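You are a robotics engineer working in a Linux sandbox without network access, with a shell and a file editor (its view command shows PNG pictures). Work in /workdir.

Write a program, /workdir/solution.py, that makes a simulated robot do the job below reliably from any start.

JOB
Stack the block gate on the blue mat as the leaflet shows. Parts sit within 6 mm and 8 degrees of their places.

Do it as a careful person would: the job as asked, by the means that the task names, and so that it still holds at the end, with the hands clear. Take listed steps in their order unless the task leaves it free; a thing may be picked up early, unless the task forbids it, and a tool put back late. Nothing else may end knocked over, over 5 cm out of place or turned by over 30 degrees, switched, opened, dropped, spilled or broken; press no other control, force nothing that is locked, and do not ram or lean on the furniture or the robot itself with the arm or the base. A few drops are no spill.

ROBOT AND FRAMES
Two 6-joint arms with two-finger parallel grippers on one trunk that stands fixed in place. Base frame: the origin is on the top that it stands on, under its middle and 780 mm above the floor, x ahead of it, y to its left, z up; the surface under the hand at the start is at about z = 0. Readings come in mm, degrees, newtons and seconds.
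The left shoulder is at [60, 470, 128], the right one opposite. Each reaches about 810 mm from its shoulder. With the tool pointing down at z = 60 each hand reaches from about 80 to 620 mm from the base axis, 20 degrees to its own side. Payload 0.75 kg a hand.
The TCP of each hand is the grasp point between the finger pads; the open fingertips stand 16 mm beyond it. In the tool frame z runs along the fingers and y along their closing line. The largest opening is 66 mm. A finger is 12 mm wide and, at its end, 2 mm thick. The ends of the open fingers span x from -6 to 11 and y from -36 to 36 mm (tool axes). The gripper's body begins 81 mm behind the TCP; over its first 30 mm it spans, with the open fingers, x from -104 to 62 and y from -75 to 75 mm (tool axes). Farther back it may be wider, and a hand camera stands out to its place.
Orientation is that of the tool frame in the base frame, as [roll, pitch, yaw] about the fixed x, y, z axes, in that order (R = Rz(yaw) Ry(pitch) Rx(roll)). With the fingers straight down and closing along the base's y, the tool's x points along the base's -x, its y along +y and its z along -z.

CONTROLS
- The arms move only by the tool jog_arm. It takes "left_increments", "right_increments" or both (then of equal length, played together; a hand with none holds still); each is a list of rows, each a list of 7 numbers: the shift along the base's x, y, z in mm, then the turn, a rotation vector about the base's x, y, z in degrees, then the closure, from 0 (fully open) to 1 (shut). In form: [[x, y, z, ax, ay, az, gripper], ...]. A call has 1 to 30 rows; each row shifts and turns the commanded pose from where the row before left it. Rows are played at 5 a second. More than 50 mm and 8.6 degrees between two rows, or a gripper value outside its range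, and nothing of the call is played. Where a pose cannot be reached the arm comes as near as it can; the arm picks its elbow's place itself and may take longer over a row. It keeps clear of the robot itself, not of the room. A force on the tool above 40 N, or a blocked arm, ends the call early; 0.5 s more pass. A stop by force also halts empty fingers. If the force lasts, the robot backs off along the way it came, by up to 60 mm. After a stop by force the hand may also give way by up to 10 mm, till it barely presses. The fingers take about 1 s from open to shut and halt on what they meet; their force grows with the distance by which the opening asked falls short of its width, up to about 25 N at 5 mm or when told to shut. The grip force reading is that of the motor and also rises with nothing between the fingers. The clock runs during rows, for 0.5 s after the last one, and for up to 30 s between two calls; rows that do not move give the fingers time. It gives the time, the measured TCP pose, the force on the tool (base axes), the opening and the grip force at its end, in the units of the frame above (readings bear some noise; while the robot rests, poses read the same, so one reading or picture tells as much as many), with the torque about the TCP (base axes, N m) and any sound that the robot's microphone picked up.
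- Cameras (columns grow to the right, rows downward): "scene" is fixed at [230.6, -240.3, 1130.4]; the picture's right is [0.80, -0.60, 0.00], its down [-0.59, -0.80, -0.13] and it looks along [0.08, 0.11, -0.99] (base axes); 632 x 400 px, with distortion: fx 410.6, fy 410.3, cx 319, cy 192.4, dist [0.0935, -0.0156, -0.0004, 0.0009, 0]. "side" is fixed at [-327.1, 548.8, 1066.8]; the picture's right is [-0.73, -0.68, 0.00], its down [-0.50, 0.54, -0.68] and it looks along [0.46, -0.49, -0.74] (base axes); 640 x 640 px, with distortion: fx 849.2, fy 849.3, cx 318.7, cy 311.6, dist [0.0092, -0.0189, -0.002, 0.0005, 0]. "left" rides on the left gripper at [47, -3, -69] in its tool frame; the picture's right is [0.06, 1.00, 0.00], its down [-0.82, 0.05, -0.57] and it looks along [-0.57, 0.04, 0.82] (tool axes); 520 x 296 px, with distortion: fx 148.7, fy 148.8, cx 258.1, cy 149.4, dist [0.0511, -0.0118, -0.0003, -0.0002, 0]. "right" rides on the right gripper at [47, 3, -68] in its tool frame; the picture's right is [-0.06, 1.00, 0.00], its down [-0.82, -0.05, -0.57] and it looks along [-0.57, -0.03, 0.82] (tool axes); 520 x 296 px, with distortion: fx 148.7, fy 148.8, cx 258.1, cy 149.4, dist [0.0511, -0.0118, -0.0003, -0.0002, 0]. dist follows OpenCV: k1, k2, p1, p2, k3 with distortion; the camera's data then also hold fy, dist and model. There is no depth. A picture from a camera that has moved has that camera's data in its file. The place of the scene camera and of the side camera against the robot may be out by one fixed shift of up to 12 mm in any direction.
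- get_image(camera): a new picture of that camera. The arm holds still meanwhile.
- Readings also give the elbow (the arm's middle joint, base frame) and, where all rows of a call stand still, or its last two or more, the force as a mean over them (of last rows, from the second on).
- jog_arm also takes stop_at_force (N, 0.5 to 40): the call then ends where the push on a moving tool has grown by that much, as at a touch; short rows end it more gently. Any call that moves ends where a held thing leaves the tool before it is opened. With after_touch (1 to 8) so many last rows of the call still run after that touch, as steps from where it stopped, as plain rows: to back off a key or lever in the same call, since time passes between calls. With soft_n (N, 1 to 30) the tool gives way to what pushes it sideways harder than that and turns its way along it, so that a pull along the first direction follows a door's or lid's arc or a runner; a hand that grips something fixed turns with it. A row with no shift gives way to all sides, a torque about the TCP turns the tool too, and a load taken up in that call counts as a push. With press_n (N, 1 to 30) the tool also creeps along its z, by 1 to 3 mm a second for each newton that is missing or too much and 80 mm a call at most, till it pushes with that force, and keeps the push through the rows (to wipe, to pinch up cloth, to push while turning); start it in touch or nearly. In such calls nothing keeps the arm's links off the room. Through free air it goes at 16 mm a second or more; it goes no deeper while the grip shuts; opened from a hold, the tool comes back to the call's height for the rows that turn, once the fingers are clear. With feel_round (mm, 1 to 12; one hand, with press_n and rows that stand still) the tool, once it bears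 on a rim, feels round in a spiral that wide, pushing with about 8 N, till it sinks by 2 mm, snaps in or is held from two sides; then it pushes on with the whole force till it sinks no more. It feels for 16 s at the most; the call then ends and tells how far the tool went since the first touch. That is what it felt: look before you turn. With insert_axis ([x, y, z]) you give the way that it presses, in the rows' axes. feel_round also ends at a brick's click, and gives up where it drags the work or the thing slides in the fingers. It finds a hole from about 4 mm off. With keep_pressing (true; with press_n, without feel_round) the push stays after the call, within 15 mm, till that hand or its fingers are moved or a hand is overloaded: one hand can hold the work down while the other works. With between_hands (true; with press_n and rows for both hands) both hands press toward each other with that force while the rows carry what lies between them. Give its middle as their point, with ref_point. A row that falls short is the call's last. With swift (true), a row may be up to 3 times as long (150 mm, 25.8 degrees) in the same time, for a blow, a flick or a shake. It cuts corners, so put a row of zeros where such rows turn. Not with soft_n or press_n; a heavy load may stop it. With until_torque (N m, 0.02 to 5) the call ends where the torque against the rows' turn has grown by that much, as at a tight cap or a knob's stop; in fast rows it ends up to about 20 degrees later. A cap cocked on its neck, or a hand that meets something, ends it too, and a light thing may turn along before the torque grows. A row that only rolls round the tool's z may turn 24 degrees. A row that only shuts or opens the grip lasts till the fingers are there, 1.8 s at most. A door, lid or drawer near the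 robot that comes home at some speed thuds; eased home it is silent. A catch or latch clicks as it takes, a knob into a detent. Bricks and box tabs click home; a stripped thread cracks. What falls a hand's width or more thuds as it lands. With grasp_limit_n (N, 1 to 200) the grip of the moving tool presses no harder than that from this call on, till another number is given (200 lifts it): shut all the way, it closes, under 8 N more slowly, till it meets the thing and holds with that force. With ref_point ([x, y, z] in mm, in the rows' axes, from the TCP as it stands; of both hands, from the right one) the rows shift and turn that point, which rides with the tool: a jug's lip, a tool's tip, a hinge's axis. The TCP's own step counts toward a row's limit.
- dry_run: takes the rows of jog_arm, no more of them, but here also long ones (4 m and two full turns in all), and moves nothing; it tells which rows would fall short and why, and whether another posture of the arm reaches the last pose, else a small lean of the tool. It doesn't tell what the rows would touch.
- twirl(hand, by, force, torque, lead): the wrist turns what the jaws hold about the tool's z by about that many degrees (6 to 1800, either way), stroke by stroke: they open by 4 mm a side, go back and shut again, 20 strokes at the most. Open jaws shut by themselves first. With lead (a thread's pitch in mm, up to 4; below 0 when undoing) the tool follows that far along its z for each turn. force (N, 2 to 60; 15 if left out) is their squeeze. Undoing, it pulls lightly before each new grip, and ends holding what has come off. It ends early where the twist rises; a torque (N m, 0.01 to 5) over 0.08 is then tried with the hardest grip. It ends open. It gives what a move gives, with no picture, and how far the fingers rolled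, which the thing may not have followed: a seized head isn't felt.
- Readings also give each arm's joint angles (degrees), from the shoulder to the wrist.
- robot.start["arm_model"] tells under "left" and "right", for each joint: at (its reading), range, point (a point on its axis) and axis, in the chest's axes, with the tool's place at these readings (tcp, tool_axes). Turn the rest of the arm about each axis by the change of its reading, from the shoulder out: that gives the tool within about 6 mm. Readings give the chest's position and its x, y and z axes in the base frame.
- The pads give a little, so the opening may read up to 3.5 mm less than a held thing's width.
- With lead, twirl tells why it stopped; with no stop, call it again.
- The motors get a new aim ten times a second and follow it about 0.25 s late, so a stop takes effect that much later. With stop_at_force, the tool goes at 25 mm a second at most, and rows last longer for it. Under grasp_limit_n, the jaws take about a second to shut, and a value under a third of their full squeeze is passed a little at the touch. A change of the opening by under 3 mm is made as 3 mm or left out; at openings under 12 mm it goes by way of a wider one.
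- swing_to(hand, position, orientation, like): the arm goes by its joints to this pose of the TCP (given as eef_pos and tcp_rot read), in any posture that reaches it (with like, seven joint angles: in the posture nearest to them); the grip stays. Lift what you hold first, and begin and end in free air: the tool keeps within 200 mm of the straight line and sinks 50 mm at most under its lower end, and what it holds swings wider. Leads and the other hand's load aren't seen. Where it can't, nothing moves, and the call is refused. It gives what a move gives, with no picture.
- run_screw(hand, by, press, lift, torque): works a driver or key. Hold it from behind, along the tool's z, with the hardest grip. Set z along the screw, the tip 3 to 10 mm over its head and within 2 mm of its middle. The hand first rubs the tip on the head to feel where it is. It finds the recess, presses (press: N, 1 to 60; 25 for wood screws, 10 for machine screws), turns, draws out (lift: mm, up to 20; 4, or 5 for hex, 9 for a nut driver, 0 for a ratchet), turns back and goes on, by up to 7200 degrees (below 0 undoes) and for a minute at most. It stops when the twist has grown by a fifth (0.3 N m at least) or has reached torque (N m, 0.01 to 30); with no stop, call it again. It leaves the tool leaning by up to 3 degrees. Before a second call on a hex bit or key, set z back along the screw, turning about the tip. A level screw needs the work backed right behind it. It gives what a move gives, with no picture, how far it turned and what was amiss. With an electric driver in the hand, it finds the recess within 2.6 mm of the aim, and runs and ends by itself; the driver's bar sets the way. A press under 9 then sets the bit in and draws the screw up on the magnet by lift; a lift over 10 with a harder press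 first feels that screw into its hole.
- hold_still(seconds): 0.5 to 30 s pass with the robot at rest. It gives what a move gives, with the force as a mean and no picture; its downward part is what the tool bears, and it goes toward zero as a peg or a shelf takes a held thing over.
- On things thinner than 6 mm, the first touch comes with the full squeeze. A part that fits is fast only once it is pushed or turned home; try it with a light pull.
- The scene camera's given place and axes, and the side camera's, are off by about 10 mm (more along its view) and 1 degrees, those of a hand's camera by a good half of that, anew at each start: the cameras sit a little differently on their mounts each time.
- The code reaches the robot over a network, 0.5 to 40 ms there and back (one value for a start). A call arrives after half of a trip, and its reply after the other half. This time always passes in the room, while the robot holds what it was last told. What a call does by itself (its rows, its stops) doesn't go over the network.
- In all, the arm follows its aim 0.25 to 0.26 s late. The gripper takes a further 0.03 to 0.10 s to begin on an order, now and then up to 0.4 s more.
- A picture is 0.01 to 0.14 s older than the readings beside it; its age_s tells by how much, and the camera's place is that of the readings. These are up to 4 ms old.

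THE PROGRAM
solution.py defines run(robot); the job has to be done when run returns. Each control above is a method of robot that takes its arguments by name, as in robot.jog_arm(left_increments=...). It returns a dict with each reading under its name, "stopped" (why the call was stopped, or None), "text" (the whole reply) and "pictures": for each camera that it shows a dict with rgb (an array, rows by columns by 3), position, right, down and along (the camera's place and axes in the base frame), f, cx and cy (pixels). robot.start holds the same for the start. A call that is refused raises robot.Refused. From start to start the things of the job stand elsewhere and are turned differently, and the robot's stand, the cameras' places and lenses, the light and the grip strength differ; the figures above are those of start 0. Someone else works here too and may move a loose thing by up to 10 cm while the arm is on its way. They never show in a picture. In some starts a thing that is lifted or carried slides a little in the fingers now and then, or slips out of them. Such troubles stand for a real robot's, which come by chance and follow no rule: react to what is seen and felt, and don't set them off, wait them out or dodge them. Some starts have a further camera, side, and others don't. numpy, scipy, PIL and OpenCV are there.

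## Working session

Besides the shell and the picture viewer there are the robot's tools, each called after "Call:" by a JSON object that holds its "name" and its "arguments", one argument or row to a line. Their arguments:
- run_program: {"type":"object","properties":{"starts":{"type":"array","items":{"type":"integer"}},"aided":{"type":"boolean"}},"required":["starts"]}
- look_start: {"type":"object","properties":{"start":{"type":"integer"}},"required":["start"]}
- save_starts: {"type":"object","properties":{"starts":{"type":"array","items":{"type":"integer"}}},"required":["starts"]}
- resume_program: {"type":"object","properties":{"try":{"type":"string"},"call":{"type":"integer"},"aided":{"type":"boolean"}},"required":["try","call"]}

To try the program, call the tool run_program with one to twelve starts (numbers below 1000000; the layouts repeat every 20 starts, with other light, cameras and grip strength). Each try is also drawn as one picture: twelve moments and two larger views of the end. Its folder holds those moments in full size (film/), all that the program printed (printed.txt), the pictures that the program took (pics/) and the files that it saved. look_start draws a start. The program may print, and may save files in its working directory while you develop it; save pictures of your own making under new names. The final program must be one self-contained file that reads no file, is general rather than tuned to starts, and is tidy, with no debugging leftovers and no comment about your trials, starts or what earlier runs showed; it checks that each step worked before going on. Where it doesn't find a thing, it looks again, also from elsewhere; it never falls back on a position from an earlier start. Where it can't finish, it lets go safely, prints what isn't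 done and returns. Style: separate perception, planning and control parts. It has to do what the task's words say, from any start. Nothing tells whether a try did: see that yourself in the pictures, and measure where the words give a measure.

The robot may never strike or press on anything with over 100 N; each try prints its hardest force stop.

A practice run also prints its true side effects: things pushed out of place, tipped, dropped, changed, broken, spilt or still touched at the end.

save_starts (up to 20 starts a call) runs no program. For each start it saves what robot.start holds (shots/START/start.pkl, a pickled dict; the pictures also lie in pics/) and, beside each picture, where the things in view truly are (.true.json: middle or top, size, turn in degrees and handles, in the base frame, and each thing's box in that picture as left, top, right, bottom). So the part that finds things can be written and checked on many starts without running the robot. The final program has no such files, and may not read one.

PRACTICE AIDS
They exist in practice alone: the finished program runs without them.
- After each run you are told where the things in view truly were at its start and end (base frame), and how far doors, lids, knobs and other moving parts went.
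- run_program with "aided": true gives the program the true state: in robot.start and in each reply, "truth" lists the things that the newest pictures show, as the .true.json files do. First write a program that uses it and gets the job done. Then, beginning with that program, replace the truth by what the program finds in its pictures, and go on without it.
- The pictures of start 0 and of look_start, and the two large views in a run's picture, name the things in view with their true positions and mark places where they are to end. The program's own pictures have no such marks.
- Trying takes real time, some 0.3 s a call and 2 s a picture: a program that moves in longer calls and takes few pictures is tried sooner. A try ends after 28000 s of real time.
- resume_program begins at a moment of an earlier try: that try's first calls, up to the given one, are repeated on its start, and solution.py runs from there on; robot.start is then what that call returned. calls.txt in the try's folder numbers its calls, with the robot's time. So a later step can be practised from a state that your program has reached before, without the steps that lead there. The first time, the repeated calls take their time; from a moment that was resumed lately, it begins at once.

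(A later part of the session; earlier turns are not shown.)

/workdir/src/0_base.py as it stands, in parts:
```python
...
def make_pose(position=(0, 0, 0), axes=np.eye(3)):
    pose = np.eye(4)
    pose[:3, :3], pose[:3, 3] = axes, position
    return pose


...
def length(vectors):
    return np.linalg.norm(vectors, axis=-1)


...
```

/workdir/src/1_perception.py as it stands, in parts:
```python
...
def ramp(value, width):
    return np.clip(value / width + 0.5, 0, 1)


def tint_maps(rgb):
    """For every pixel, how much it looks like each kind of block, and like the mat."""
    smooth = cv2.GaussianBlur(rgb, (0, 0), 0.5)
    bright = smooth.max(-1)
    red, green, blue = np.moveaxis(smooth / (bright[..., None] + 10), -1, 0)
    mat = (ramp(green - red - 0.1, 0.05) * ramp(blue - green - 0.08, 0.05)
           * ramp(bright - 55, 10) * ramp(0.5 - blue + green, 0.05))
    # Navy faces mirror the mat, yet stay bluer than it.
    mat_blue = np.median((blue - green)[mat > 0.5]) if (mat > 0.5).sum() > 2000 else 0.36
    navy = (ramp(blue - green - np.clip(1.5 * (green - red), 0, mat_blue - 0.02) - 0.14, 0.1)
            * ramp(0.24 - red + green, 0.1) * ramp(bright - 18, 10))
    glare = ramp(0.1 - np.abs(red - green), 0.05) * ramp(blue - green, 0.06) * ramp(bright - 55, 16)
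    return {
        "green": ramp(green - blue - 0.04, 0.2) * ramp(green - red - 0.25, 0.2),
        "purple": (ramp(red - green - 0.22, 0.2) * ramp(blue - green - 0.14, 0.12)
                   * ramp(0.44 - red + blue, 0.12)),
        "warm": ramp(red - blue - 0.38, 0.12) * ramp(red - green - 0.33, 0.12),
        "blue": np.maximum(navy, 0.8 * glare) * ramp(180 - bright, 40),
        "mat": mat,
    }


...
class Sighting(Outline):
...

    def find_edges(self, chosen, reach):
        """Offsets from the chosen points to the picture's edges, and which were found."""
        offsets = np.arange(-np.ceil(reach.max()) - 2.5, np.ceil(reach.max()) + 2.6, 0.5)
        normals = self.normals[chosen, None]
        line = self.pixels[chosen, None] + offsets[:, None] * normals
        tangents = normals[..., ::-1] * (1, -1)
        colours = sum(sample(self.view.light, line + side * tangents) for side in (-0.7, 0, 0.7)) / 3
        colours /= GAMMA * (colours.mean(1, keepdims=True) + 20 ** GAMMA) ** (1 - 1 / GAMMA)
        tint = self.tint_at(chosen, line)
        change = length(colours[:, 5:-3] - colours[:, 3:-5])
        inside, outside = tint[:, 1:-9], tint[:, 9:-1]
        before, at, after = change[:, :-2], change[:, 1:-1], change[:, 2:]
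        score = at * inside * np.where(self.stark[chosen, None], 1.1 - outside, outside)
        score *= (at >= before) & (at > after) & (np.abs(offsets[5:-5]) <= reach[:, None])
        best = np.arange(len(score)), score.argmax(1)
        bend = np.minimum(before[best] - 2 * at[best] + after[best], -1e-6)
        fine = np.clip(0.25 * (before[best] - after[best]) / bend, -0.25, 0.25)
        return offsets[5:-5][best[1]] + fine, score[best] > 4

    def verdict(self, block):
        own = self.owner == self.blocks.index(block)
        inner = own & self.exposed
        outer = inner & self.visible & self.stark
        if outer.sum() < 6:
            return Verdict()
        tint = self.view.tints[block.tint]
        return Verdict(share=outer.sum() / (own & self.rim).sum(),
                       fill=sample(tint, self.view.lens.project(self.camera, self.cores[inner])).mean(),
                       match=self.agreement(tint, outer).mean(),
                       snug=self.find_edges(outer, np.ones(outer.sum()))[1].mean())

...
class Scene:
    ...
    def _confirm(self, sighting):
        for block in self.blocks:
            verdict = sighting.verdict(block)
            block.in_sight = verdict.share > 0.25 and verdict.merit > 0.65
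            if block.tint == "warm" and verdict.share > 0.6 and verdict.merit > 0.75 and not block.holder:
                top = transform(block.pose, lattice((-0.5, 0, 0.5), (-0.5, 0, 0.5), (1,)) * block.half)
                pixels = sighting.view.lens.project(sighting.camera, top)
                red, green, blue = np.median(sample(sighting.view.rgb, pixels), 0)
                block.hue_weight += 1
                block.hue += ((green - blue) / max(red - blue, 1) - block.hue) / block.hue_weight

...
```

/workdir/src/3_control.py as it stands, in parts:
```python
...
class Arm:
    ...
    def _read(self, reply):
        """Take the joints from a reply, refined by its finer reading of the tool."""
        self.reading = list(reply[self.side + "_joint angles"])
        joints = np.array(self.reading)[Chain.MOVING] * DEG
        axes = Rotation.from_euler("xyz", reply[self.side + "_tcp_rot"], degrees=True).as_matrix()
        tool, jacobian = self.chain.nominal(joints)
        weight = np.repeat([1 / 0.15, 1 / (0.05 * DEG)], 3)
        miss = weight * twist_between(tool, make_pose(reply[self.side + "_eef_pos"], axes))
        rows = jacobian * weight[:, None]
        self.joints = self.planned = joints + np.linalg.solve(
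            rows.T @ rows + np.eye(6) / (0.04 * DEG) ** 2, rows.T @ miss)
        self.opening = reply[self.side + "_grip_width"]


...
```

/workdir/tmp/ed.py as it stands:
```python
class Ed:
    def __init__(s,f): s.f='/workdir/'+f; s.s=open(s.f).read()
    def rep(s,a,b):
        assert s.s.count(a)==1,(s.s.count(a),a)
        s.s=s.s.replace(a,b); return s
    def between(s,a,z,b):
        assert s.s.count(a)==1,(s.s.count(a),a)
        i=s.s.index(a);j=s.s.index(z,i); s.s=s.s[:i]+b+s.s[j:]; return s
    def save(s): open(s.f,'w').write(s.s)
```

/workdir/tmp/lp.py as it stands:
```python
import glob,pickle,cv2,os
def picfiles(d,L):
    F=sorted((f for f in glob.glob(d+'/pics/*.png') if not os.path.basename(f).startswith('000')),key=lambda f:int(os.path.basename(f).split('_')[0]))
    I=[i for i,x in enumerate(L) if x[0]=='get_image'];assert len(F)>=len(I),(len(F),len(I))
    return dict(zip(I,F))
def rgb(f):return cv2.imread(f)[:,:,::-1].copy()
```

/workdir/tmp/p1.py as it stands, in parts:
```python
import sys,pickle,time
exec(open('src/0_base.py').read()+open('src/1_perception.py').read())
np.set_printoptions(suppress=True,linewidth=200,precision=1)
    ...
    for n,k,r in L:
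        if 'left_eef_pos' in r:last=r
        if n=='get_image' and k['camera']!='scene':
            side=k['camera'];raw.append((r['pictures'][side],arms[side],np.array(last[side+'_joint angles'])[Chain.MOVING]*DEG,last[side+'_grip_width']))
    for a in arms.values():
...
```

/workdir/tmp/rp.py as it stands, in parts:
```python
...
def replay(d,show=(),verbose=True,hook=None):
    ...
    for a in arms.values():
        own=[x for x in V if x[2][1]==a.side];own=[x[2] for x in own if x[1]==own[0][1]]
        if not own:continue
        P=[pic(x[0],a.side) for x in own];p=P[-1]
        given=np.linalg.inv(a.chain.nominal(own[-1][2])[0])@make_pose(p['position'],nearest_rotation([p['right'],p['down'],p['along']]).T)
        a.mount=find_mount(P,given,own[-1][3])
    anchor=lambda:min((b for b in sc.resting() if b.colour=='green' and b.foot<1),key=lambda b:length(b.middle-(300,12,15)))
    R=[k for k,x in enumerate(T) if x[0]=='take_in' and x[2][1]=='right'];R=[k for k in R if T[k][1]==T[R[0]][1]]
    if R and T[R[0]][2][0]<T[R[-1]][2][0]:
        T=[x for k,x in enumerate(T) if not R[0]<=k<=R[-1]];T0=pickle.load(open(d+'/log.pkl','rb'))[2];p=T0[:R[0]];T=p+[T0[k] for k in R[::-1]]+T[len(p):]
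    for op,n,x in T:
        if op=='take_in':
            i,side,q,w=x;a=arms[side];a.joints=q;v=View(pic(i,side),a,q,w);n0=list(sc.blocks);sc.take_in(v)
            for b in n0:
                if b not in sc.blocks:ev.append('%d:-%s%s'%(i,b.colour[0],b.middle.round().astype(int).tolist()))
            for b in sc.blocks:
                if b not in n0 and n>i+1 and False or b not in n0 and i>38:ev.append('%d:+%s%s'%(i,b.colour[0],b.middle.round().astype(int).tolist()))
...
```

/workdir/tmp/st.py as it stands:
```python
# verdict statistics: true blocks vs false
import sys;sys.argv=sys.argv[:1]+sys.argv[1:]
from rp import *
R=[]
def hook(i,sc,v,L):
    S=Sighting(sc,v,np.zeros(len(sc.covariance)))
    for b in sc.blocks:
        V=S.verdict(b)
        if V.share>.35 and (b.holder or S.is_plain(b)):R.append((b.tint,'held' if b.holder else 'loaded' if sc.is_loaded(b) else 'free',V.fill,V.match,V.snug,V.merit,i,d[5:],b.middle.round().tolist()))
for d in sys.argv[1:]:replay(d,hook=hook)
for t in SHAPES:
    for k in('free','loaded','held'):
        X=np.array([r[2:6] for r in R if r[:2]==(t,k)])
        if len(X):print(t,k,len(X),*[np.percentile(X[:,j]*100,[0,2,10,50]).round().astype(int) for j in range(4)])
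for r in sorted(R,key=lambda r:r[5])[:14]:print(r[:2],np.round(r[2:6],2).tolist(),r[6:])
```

```bash
cd /workdir; export OMP_NUM_THREADS=1 OPENBLAS_NUM_THREADS=1; python3 - <<'E'
import pickle
for s,a,b in((8,155,175),(9,20,42)):
    L=pickle.load(open(f'runs/008_start{s}/log.pkl','rb'))[0];print([i for i in range(a,b) if L[i][0]=='get_image'])
E
S='(158,163)' python3 tmp/rp.py runs/008_start8 >/dev/null; cp tmp/a.png tmp/b.png; S='(27,29,31,33)' python3 tmp/rp.py runs/008_start9 >/dev/null; python3 -c "
import cv2,numpy as np
cv2.imwrite('tmp/a.png',np.vstack([cv2.imread('tmp/b.png'),cv2.imread('tmp/a.png')]))"
```

```text
[156, 158, 161, 163, 165, 167, 169, 173]
[21, 23, 25, 27, 29, 31, 33, 36, 38, 40]
```

View /workdir/tmp/a.png

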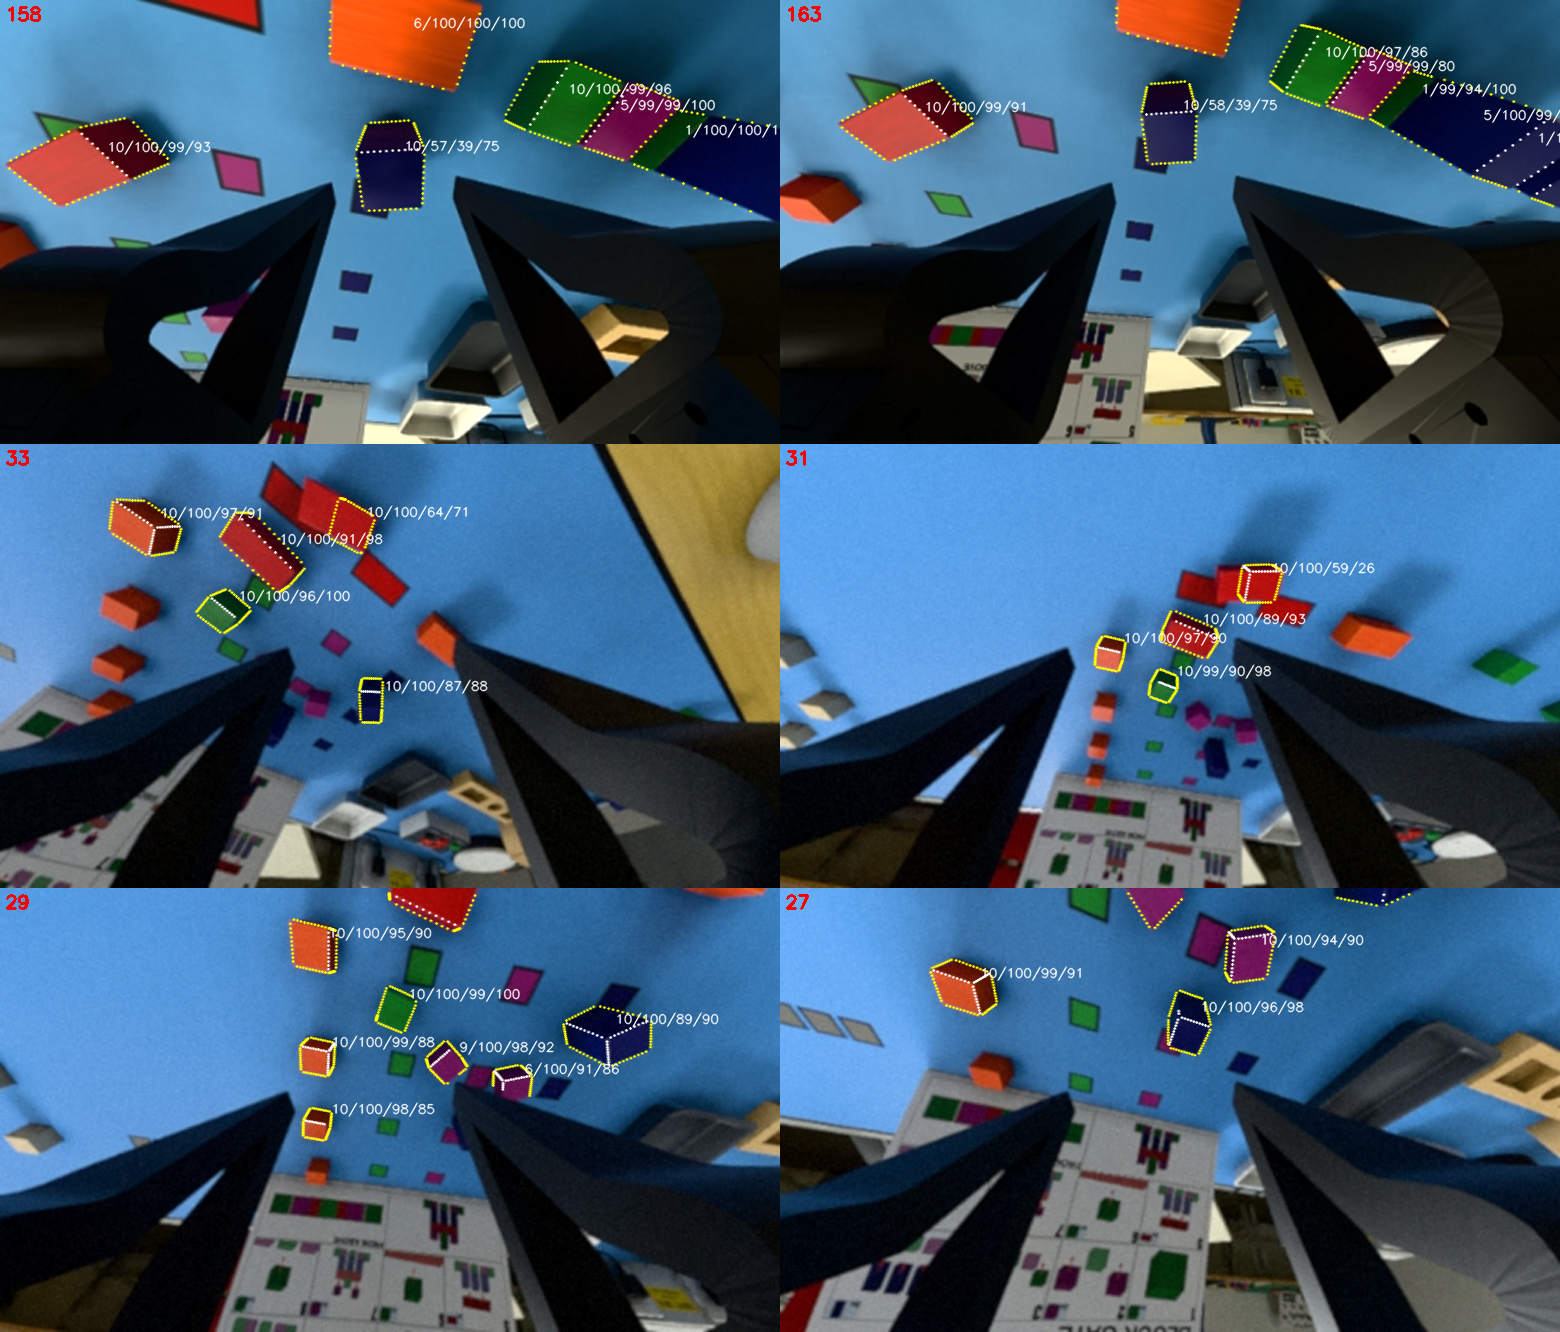

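```bash
cd /workdir; export OMP_NUM_THREADS=1 OPENBLAS_NUM_THREADS=1; python3 - <<'E'
import sys;sys.path.insert(0,'tmp')
from ed import Ed
e=Ed('src/1_perception.py')
e.rep('''    def find_edges(self, chosen, reach):
        """Offsets from the chosen points to the picture's edges, and which were found."""''','''    def find_edges(self, chosen, reach, any_outside=False):
        """Offsets from the chosen points to the picture's edges, and which were found."""''')
e.rep('''        score = at * inside * np.where(self.stark[chosen, None], 1.1 - outside, outside)
''','''        fitting = np.where(self.stark[chosen, None], 1.1 - outside, outside)
        score = at * inside * np.maximum(fitting, 0.35 * any_outside)
''').rep("snug=self.find_edges(outer, np.ones(outer.sum()))[1].mean())","snug=self.find_edges(outer, np.ones(outer.sum()), any_outside=True)[1].mean())")
e.rep('''            * ramp(0.24 - red + green, 0.1) * ramp(bright - 18, 10))
''','''            * np.maximum(ramp(0.24 - red + green, 0.1), 0.6 * dusky) * ramp(bright - 18, 10))
''').rep('''    navy = (ramp(blue''','''    dusky = ramp(blue - red - 0.15, 0.1) * ramp(65 - bright, 20)
    navy = (ramp(blue''').rep("# Navy faces mirror the mat, yet stay bluer than it.","# Navy faces mirror the mat, yet stay bluer than it; mirroring red, they turn dusky.")
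e.rep("verdict.share > 0.25 and verdict.merit > 0.65","verdict.share > 0.25 and verdict.merit > 0.55 and verdict.snug > 0.5")
e.save()
Ed('tmp/rp.py').rep("if R and T[R[0]][2][0]<T[R[-1]][2][0]:","if '007_' in d:").save()
E
cat > tmp/dist.py <<'E'
# real disturbances in aided logs: slides in hand, blocks moved while untouched
import sys,pickle,numpy as np
exec(open('src/0_base.py').read())
np.set_printoptions(suppress=True,linewidth=200,precision=1)
for d in sys.argv[1:]:
    L=pickle.load(open(d+'/log.pkl','rb'))[0];out=[];prev={};pt=None;W=[]
    for i,(c,k,r) in enumerate(L):
        if 'left_eef_pos' not in r or 'truth' not in r:continue
        T=[t for t in r['truth'] if 'size' in t and 'block' in t['name'] and 'tilt' in t];H={s:make_pose(r[s+'_eef_pos'],Rotation.from_euler('xyz',r[s+'_tcp_rot'],degrees=True).as_matrix()) for s in('left','right')}
        for s in H:
            if 24<r[s+'_grip_width']<34 and T:
                t=min(T,key=lambda t:length(t['centre']-H[s][:3,3]));p=(t['centre']-H[s][:3,3])@H[s][:3,:3];W.append(r[s+'_grip_width'])
                if s in prev and 3.5<length(p-prev[s]) and length(p)<45:out.append('%d slide%s tilt%s'%(i,p-prev[s],t['tilt']))
                if t['tilt']>4 and length(p)<45:out.append('%d tilt%s'%(i,t['tilt']))
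                if length(p)<45:prev[s]=p
            else:prev.pop(s,0)
        if pt and len(pt)==len(T):
            for a,b in zip(pt,T):
                m=length(np.subtract(a['centre'],b['centre']))
                if a['name']==b['name'] and m>2 and min(length(b['centre']-h[:3,3]) for h in H.values())>40:out.append('%d moved %s %s->%s'%(i,a['name'],a['centre'],b['centre']))
        pt=T
    print(d,'w %.1f-%.1f'%(min(W),max(W)),out[:8])
E
python3 tmp/dist.py runs/00[78]_*;  python3 tmp/st.py runs/008_* | grep -v '^  '
```

```text
runs/007_start0 w 29.0-29.0 ['63 slide[-4.2 -0.7 -1.6] tilt1', '107 slide[-4.6  0.1 -1.1] tilt1', '169 slide[-5.  -2.5 -1. ] tilt1', '188 slide[-5.1  1.7 -0.1] tilt1', '230 slide[1.9 6.8 3.5] tilt1', '271 slide[-5.   0.7 -1.3] tilt1']
runs/007_start1 w 28.7-28.7 ['44 slide[ 2.7 -4.8  0.1] tilt0', '66 slide[-6.1 -0.   0.7] tilt1', '89 slide[10.1  0.1  0.8] tilt0', '112 slide[-4.8 -0.4  0.4] tilt1', '135 slide[ 5.5 -2.4 -0.3] tilt1', '156 slide[-2.1 -3.2  3. ] tilt0', '177 slide[-4.1 -2.3  1.5] tilt1', '196 slide[-4.2  2.  -0.4] tilt0']
runs/007_start12 w 28.8-28.8 ['247 slide[ 2.7 -4.  -1.6] tilt1', '271 slide[-4.4  0.4 -0.4] tilt0', '336 slide[-3.2  3.1  4.4] tilt0']
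runs/007_start6 w 28.9-29.0 ['344 slide[-4.2  2.1 -1.2] tilt1', '358 moved orange block [500.0, -446.0, 15.0]->[400.0, -446.0, 15.0]', '358 moved orange block [400.0, -446.0, 15.0]->[500.0, -446.0, 15.0]', '361 moved orange block [400.0, -446.0, 15.0]->[500.0, -446.0, 15.0]', '361 moved orange block [500.0, -446.0, 15.0]->[400.0, -446.0, 15.0]']
runs/008_start10 w 29.1-29.1 ['249 slide[-1.1  5.5  0.3] tilt0', '272 slide[ 0.2 -1.4  9.5] tilt0']
runs/008_start2 w 28.7-28.7 ['63 slide[ 3.9  1.  -0. ] tilt0', '83 slide[-5.4  3.5 -0.4] tilt1', '125 slide[-6.5  2.8 -0.1] tilt0', '183 slide[ 3.8 -0.9 -0.9] tilt1', '243 slide[-5.4  2.8 -0.2] tilt0', '263 slide[ 4.1  0.4 -0.2] tilt1', '284 slide[ 0.4 -6.3 -0.1] tilt0']
runs/008_start3 w 28.9-28.9 ['84 slide[ 1.9 -6.6 -0.3] tilt1', '105 slide[-3.4 -1.6  0.4] tilt1', '130 slide[12.2 -4.1  1. ] tilt1', '188 slide[-2.8 -4.3  5.1] tilt0']
runs/008_start4 w 28.8-28.8 ['43 slide[-9.7 -2.1 -0.2] tilt0', '63 slide[-12.2   2.5  -1.4] tilt2', '85 slide[-9.7 -2.4  2.3] tilt1', '105 slide[-9.7  5.6 -1.8] tilt1', '125 slide[-10.7  -2.7  -0.3] tilt0', '147 slide[-8.6  0.5 -0.9] tilt0', '167 slide[-4.6  4.1 -0.8] tilt0', '189 slide[-5.4  9.5 -0.6] tilt1']
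runs/008_start5 w 29.0-29.0 ['63 slide[-6.1 -3.6 -1. ] tilt1', '103 slide[-4.4 -1.9  3.7] tilt0', '164 slide[-4.3 -3.9  2.4] tilt1', '184 slide[-5.8 -0.7 -0.7] tilt0', '225 slide[ 0.4 -3.6 -0.4] tilt1', '245 slide[-3.7 -0.6  4.6] tilt1', '265 slide[-2.  -3.3 -0.3] tilt1', '285 slide[ 0.6 -4.2  1.5] tilt0']
runs/008_start7 w 28.8-28.8 ['103 slide[ 1.  -0.5  4. ] tilt0', '123 slide[ 3.9 -0.3  3.5] tilt0', '143 slide[ 3.8  2.2 -0.4] tilt0', '181 slide[ 3.8 -0.7  0.2] tilt1']
runs/008_start8 w 28.8-28.8 ['64 slide[ 3.4  3.1 -0.9] tilt2', '84 slide[ 2.3 -4.9 -0.1] tilt1', '124 slide[ 6.7 -3.  -0.8] tilt0', '193 slide[ 5.5  3.2 -6. ] tilt1', '212 slide[ 4.2 -1.2 -1.2] tilt1', '259 slide[1.1 0.6 3.4] tilt2', '274 moved orange block [500.0, -446.0, 15.0]->[600.0, -448.0, 15.0]', '274 moved orange block [600.0, -448.0, 15.0]->[500.0, -446.0, 15.0]']
runs/008_start9 w 28.8-28.8 ['108 moved orange block [400.0, -446.0, 15.0]->[500.0, -446.0, 15.0]', '108 moved orange block [500.0, -446.0, 15.0]->[600.0, -448.0, 15.0]', '186 slide[-1.6 -1.4  8.2] tilt1', '274 slide[-3.8 -1.7  3.5] tilt0']
runs/008_start10 16:-o[431,241,15] 108:+o[302,-165,15]
runs/008_start2 12:-o[437,223,15] 16:-o[434,234,15]
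runs/008_start3 162:+o[700,-448,15]
runs/008_start4 31:-o[421,-331,15]
runs/008_start5 12:-o[433,222,15] 16:-o[430,234,15]
runs/008_start7 12:-o[435,224,15] 16:-o[431,235,15]
runs/008_start8 97:+o[698,-448,15]
runs/008_start9 12:-o[443,227,15] 40:-o[422,233,15] 60:+o[426,205,15] 91:+o[305,-151,15] 103:+o[704,-447,15] 111:-o[279,-302,15] 111:+r[281,-314,15] 114:-o[426,205,15]
green free 852 [ 79  96 100 100] [65 78 89 99] [ 72  87  95 100] [82 90 95 99]
green loaded 2 [100 100 100 100] [100 100 100 100] [100 100 100 100] [100 100 100 100]
green held 128 [ 98  99 100 100] [72 74 78 86] [73 82 84 92] [86 87 89 92]
purple free 559 [ 79  96 100 100] [63 78 90 99] [ 61  76  88 100] [79 88 93 99]
purple loaded 6 [100 100 100 100] [98 99 99 99] [ 91  91  93 100] [ 96  97  97 100]
purple held 128 [ 94 100 100 100] [61 72 79 88] [78 84 87 96] [83 88 91 94]
blue free 297 [ 74  91 100 100] [54 75 88 99] [ 65  82  92 100] [ 73  85  93 100]
blue loaded 7 [ 96  96  96 100] [ 95  95  95 100] [ 67  69  77 100] [ 89  89  90 100]
blue held 96 [ 86  92  99 100] [76 82 91 97] [62 78 82 91] [81 84 91 96]
warm free 404 [ 85 100 100 100] [39 59 81 99] [34 64 78 97] [64 78 88 98]
warm loaded 10 [100 100 100 100] [100 100 100 100] [ 85  87  95 100] [ 95  96  98 100]
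warm held 64 [100 100 100 100] [77 78 83 88] [83 83 92 98] [88 89 93 95]
('warm', 'free') [1.0, 0.59, 0.34, 0.64] (176, '008_start7', [276.0, -371.0, 15.0])
('warm', 'free') [1.0, 0.59, 0.34, 0.64] (180, '008_start7', [276.0, -371.0, 15.0])
('warm', 'free') [1.0, 0.56, 0.44, 0.67] (174, '008_start7', [276.0, -371.0, 15.0])
('warm', 'free') [1.0, 0.39, 0.69, 0.69] (33, '008_start5', [284.0, -364.0, 15.0])
('warm', 'free') [1.0, 0.51, 0.58, 0.7] (105, '008_start9', [279.0, -302.0, 15.0])
('blue', 'free') [0.75, 0.54, 0.9, 0.73] (65, '008_start8', [351.0, -145.0, 30.0])
('warm', 'free') [0.89, 0.93, 0.38, 0.73] (188, '008_start4', [512.0, -441.0, 15.0])
('blue', 'free') [0.79, 0.58, 0.85, 0.74] (105, '008_start8', [351.0, -145.0, 30.0])
('warm', 'free') [1.0, 0.59, 0.66, 0.75] (101, '008_start9', [279.0, -302.0, 15.0])
('warm', 'free') [1.0, 0.64, 0.67, 0.77] (25, '008_start4', [421.0, -331.0, 15.0])
('blue', 'free') [0.81, 0.6, 0.92, 0.78] (158, '008_start8', [351.0, -145.0, 30.0])
('warm', 'free') [0.85, 0.82, 0.67, 0.78] (182, '008_start4', [512.0, -441.0, 15.0])
('warm', 'free') [1.0, 0.66, 0.7, 0.79] (10, '008_start5', [433.0, 222.0, 15.0])
('warm', 'free') [1.0, 0.79, 0.57, 0.79] (36, '008_start9', [423.0, 233.0, 15.0])
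```

```bash
cd /workdir; ls; ls tmp; wc -l src/*; cat mk.sh; cat src/0_base.py
```

```text
__pycache__
mk.sh
pics
runs
shots
solution.py
src
start0
tmp
a.png
a1.py
a2.py
a3.py
a4.py
a5.py
all.py
all2.py
b.png
c.png
c1.py
dist.py
e1.py
ed.py
ev.py
exact.py
explib.py
f1.py
f2.py
fake.py
fing.pkl
fits.pkl
fpar.pkl
ims.pkl
jl.pkl
jl.py
jl2.py
kin.py
leaf.png
leaf.py
leafs.png
lp.py
m0.png
m1.png
m2.png
m3.png
mv.py
o1
o2
off.py
p1.py
px.pkl
px.py
px2.py
rp.py
st.py
truth.py
x_adm.py
x_dbg.py
x_dbg2.py
x_pick.py
  171 src/0_base.py
  650 src/1_perception.py
  322 src/2_planning.py
  411 src/3_control.py
   49 src/9_dev.py
 1603 total
#!/bin/sh
cd /workdir
if [ "$1" = final ]; then cat src/[0-3]_*.py > solution.py; else cat src/[0-3]_*.py src/9_dev.py $1 > solution.py; fi
python3 -m py_compile solution.py && wc -l solution.py
"""Stack the block gate of the leaflet with two arms, guided by the hand cameras.

Perception fits box outlines to the hand pictures and keeps the blocks and the
arms' reading errors in one Kalman filter.  Planning picks the next block, the
grip and the route from that map.  Control drives the soft joints, and looks
again before and after every grasp and every release.

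Lengths are in mm, angles in radians, and poses are 4 x 4 matrices.
"""
import itertools
from dataclasses import dataclass
from functools import partial

import cv2
import numpy as np
from scipy.linalg import block_diag
from scipy.optimize import least_squares
from scipy.spatial.transform import Rotation

DEG = np.pi / 180

# Half sizes of the shapes as they rest on the mat.
CUBE, UPRIGHT, LYING = (15, 15, 15), (15, 15, 30), (15, 30, 15)

# The leaflet's steps: colour, shape, height of the middle, places along the row.
LEAFLET = (
    ("green", CUBE, 15, (0,)),
    ("purple", CUBE, 15, (46, -46)),
    ("green", CUBE, 15, (78, -78)),
    ("blue", UPRIGHT, 60, (46, 0, -46)),
    ("red", LYING, 105, (31, -31)),
    ("green", CUBE, 135, (0,)),
    ("purple", CUBE, 135, (46, -46)),
    ("green", CUBE, 165, (0,)),
)


# ================================================================== geometry

def rotation(vector):
    return cv2.Rodrigues(np.array(vector, float))[0]


def make_pose(position=(0, 0, 0), axes=np.eye(3)):
    pose = np.eye(4)
    pose[:3, :3], pose[:3, 3] = axes, position
    return pose


def level_pose(position, yaw):
    return make_pose(position, rotation((0, 0, yaw)))


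def nearest_rotation(matrix):
    left, _, right = np.linalg.svd(np.array(matrix, float))
    return left @ right


def transform(pose, points):
    return points @ pose[:3, :3].T + pose[:3, 3]


def nudged(pose, twist):
    """The pose shifted by twist[:3] and turned about its origin by twist[3:]."""
    return make_pose(pose[:3, 3] + twist[:3], rotation(twist[3:]) @ pose[:3, :3])


def shifted(pose, shift):
    return make_pose(pose[:3, 3] + shift, pose[:3, :3])


def raised(pose, rise):
    return shifted(pose, (0, 0, rise))


def twist_between(start, end):
    turn = cv2.Rodrigues(end[:3, :3] @ start[:3, :3].T)[0].ravel()
    return np.concatenate([end[:3, 3] - start[:3, 3], turn])


def yaw_of(pose):
    return np.arctan2(pose[1, 0], pose[0, 0])


def wrapped(angle, period=2 * np.pi):
    return (angle + period / 2) % period - period / 2


def length(vectors):
    return np.linalg.norm(vectors, axis=-1)


def lattice(*axes):
    return np.stack(np.meshgrid(*axes, indexing="ij"), -1).reshape(-1, len(axes))


class Chain:
    """Kinematics of one arm, with the errors that its readings may have."""

    MOVING = [0, 1, 3, 4, 5, 6]     # the entries of a joint reading that move
    ELBOW, ROLL = 2, 5
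    # Spread of the errors: joint offsets, sag, the stand's place, the hand's
    # seat, and a rest that drifts with the posture.
    DRIFT = np.repeat([0.8, 0.25 * DEG], 3)
    SPREAD = np.concatenate([np.repeat([1.0 * DEG, 2.2 * DEG, 0.8 * DEG, 3.0], 3),
                             np.repeat([1.0, 0.5 * DEG], 3), DRIFT])

    def __init__(self, start, side):
        model = start["arm_model"][side]
        chest = make_pose(start["chest position"], nearest_rotation(start["chest axes"]).T)
        axes = np.array(model["axis"])[self.MOVING] @ chest[:3, :3].T
        self.axes = axes / length(axes)[:, None]
        self.points = transform(chest, np.array(model["point"])[self.MOVING])
        self.zero = np.array(model["at"])[self.MOVING] * DEG
        self.tool = chest @ make_pose(model["tcp"], nearest_rotation(model["tool_axes"]).T)
        self.limits = np.array(model["range"])[self.MOVING].T * DEG + [[4 * DEG], [-4 * DEG]]
        self.limits[0, self.ELBOW] = 28 * DEG
        self.shoulder = self.points[1]
        self.errors = np.zeros(len(self.SPREAD))

    def nominal(self, joints):
        """The tool pose that these joint readings stand for, and its Jacobian."""
        moved, axes, points = np.eye(4), [], []
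        for axis, point, angle in zip(self.axes, self.points, joints - self.zero):
            axes.append(moved[:3, :3] @ axis)
            points.append(transform(moved, point))
            turn = rotation(axis * angle)
            moved = moved @ make_pose(point - turn @ point, turn)
        tool = moved @ self.tool
        return tool, np.vstack([np.cross(axes, tool[:3, 3] - points).T, np.transpose(axes)])

    def sensitivity(self, joints):
        """The nominal pose, and the twist that each error adds to it."""
        tool, jacobian = self.nominal(joints)
        sag = (jacobian * jacobian[2] / 400)[:, [1, 2, 4]]
        seat = np.kron(np.eye(2), tool[:3, :3])
        return tool, np.hstack([jacobian, sag, np.eye(6, 3), seat, np.eye(6)])

    def actual(self, joints):
        tool, sensitivity = self.sensitivity(joints)
        return nudged(tool, sensitivity @ self.errors)

    def solve(self, goal, joints):
        """Joint readings near the given ones that bring the hand to the goal, or nearest."""
        weight = np.repeat([1.0, 60.0], 3)
        joints = np.clip(joints, *self.limits)
        for _ in range(25):
            tool, sensitivity = self.sensitivity(joints)
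            miss = weight * twist_between(nudged(tool, sensitivity @ self.errors), goal)
            jacobian = sensitivity[:, :6] * weight[:, None]
            step = np.linalg.lstsq(jacobian, miss, rcond=1e-4)[0]
            free = np.clip(joints + 1e-3 * step, *self.limits) == joints + 1e-3 * step
            if not free.all():
                step = np.linalg.lstsq(jacobian * free, miss, rcond=1e-4)[0]
            size = np.abs(step).max()
            joints = np.clip(joints + step / max(1, size / 0.4), *self.limits)
            if size < 1e-4:
                break
        return joints

    def bearing(self, point):
        return np.arctan2(*(point[:2] - self.shoulder[:2])[::-1])

    def posture(self, goal):
        """Joint readings for a goal, with the elbow up and the wrist least rolled."""
        waist = self.bearing(goal[:3, 3])
        roll = wrapped(waist - np.arctan2(-goal[0, 1], goal[1, 1]))
        sense = np.sign(self.axes[0, 2])    # the two arms count their turns opposite ways
        return self.solve(goal, np.array([sense * waist, 20 * DEG, 90 * DEG, 0, 70 * DEG, sense * roll]))
```

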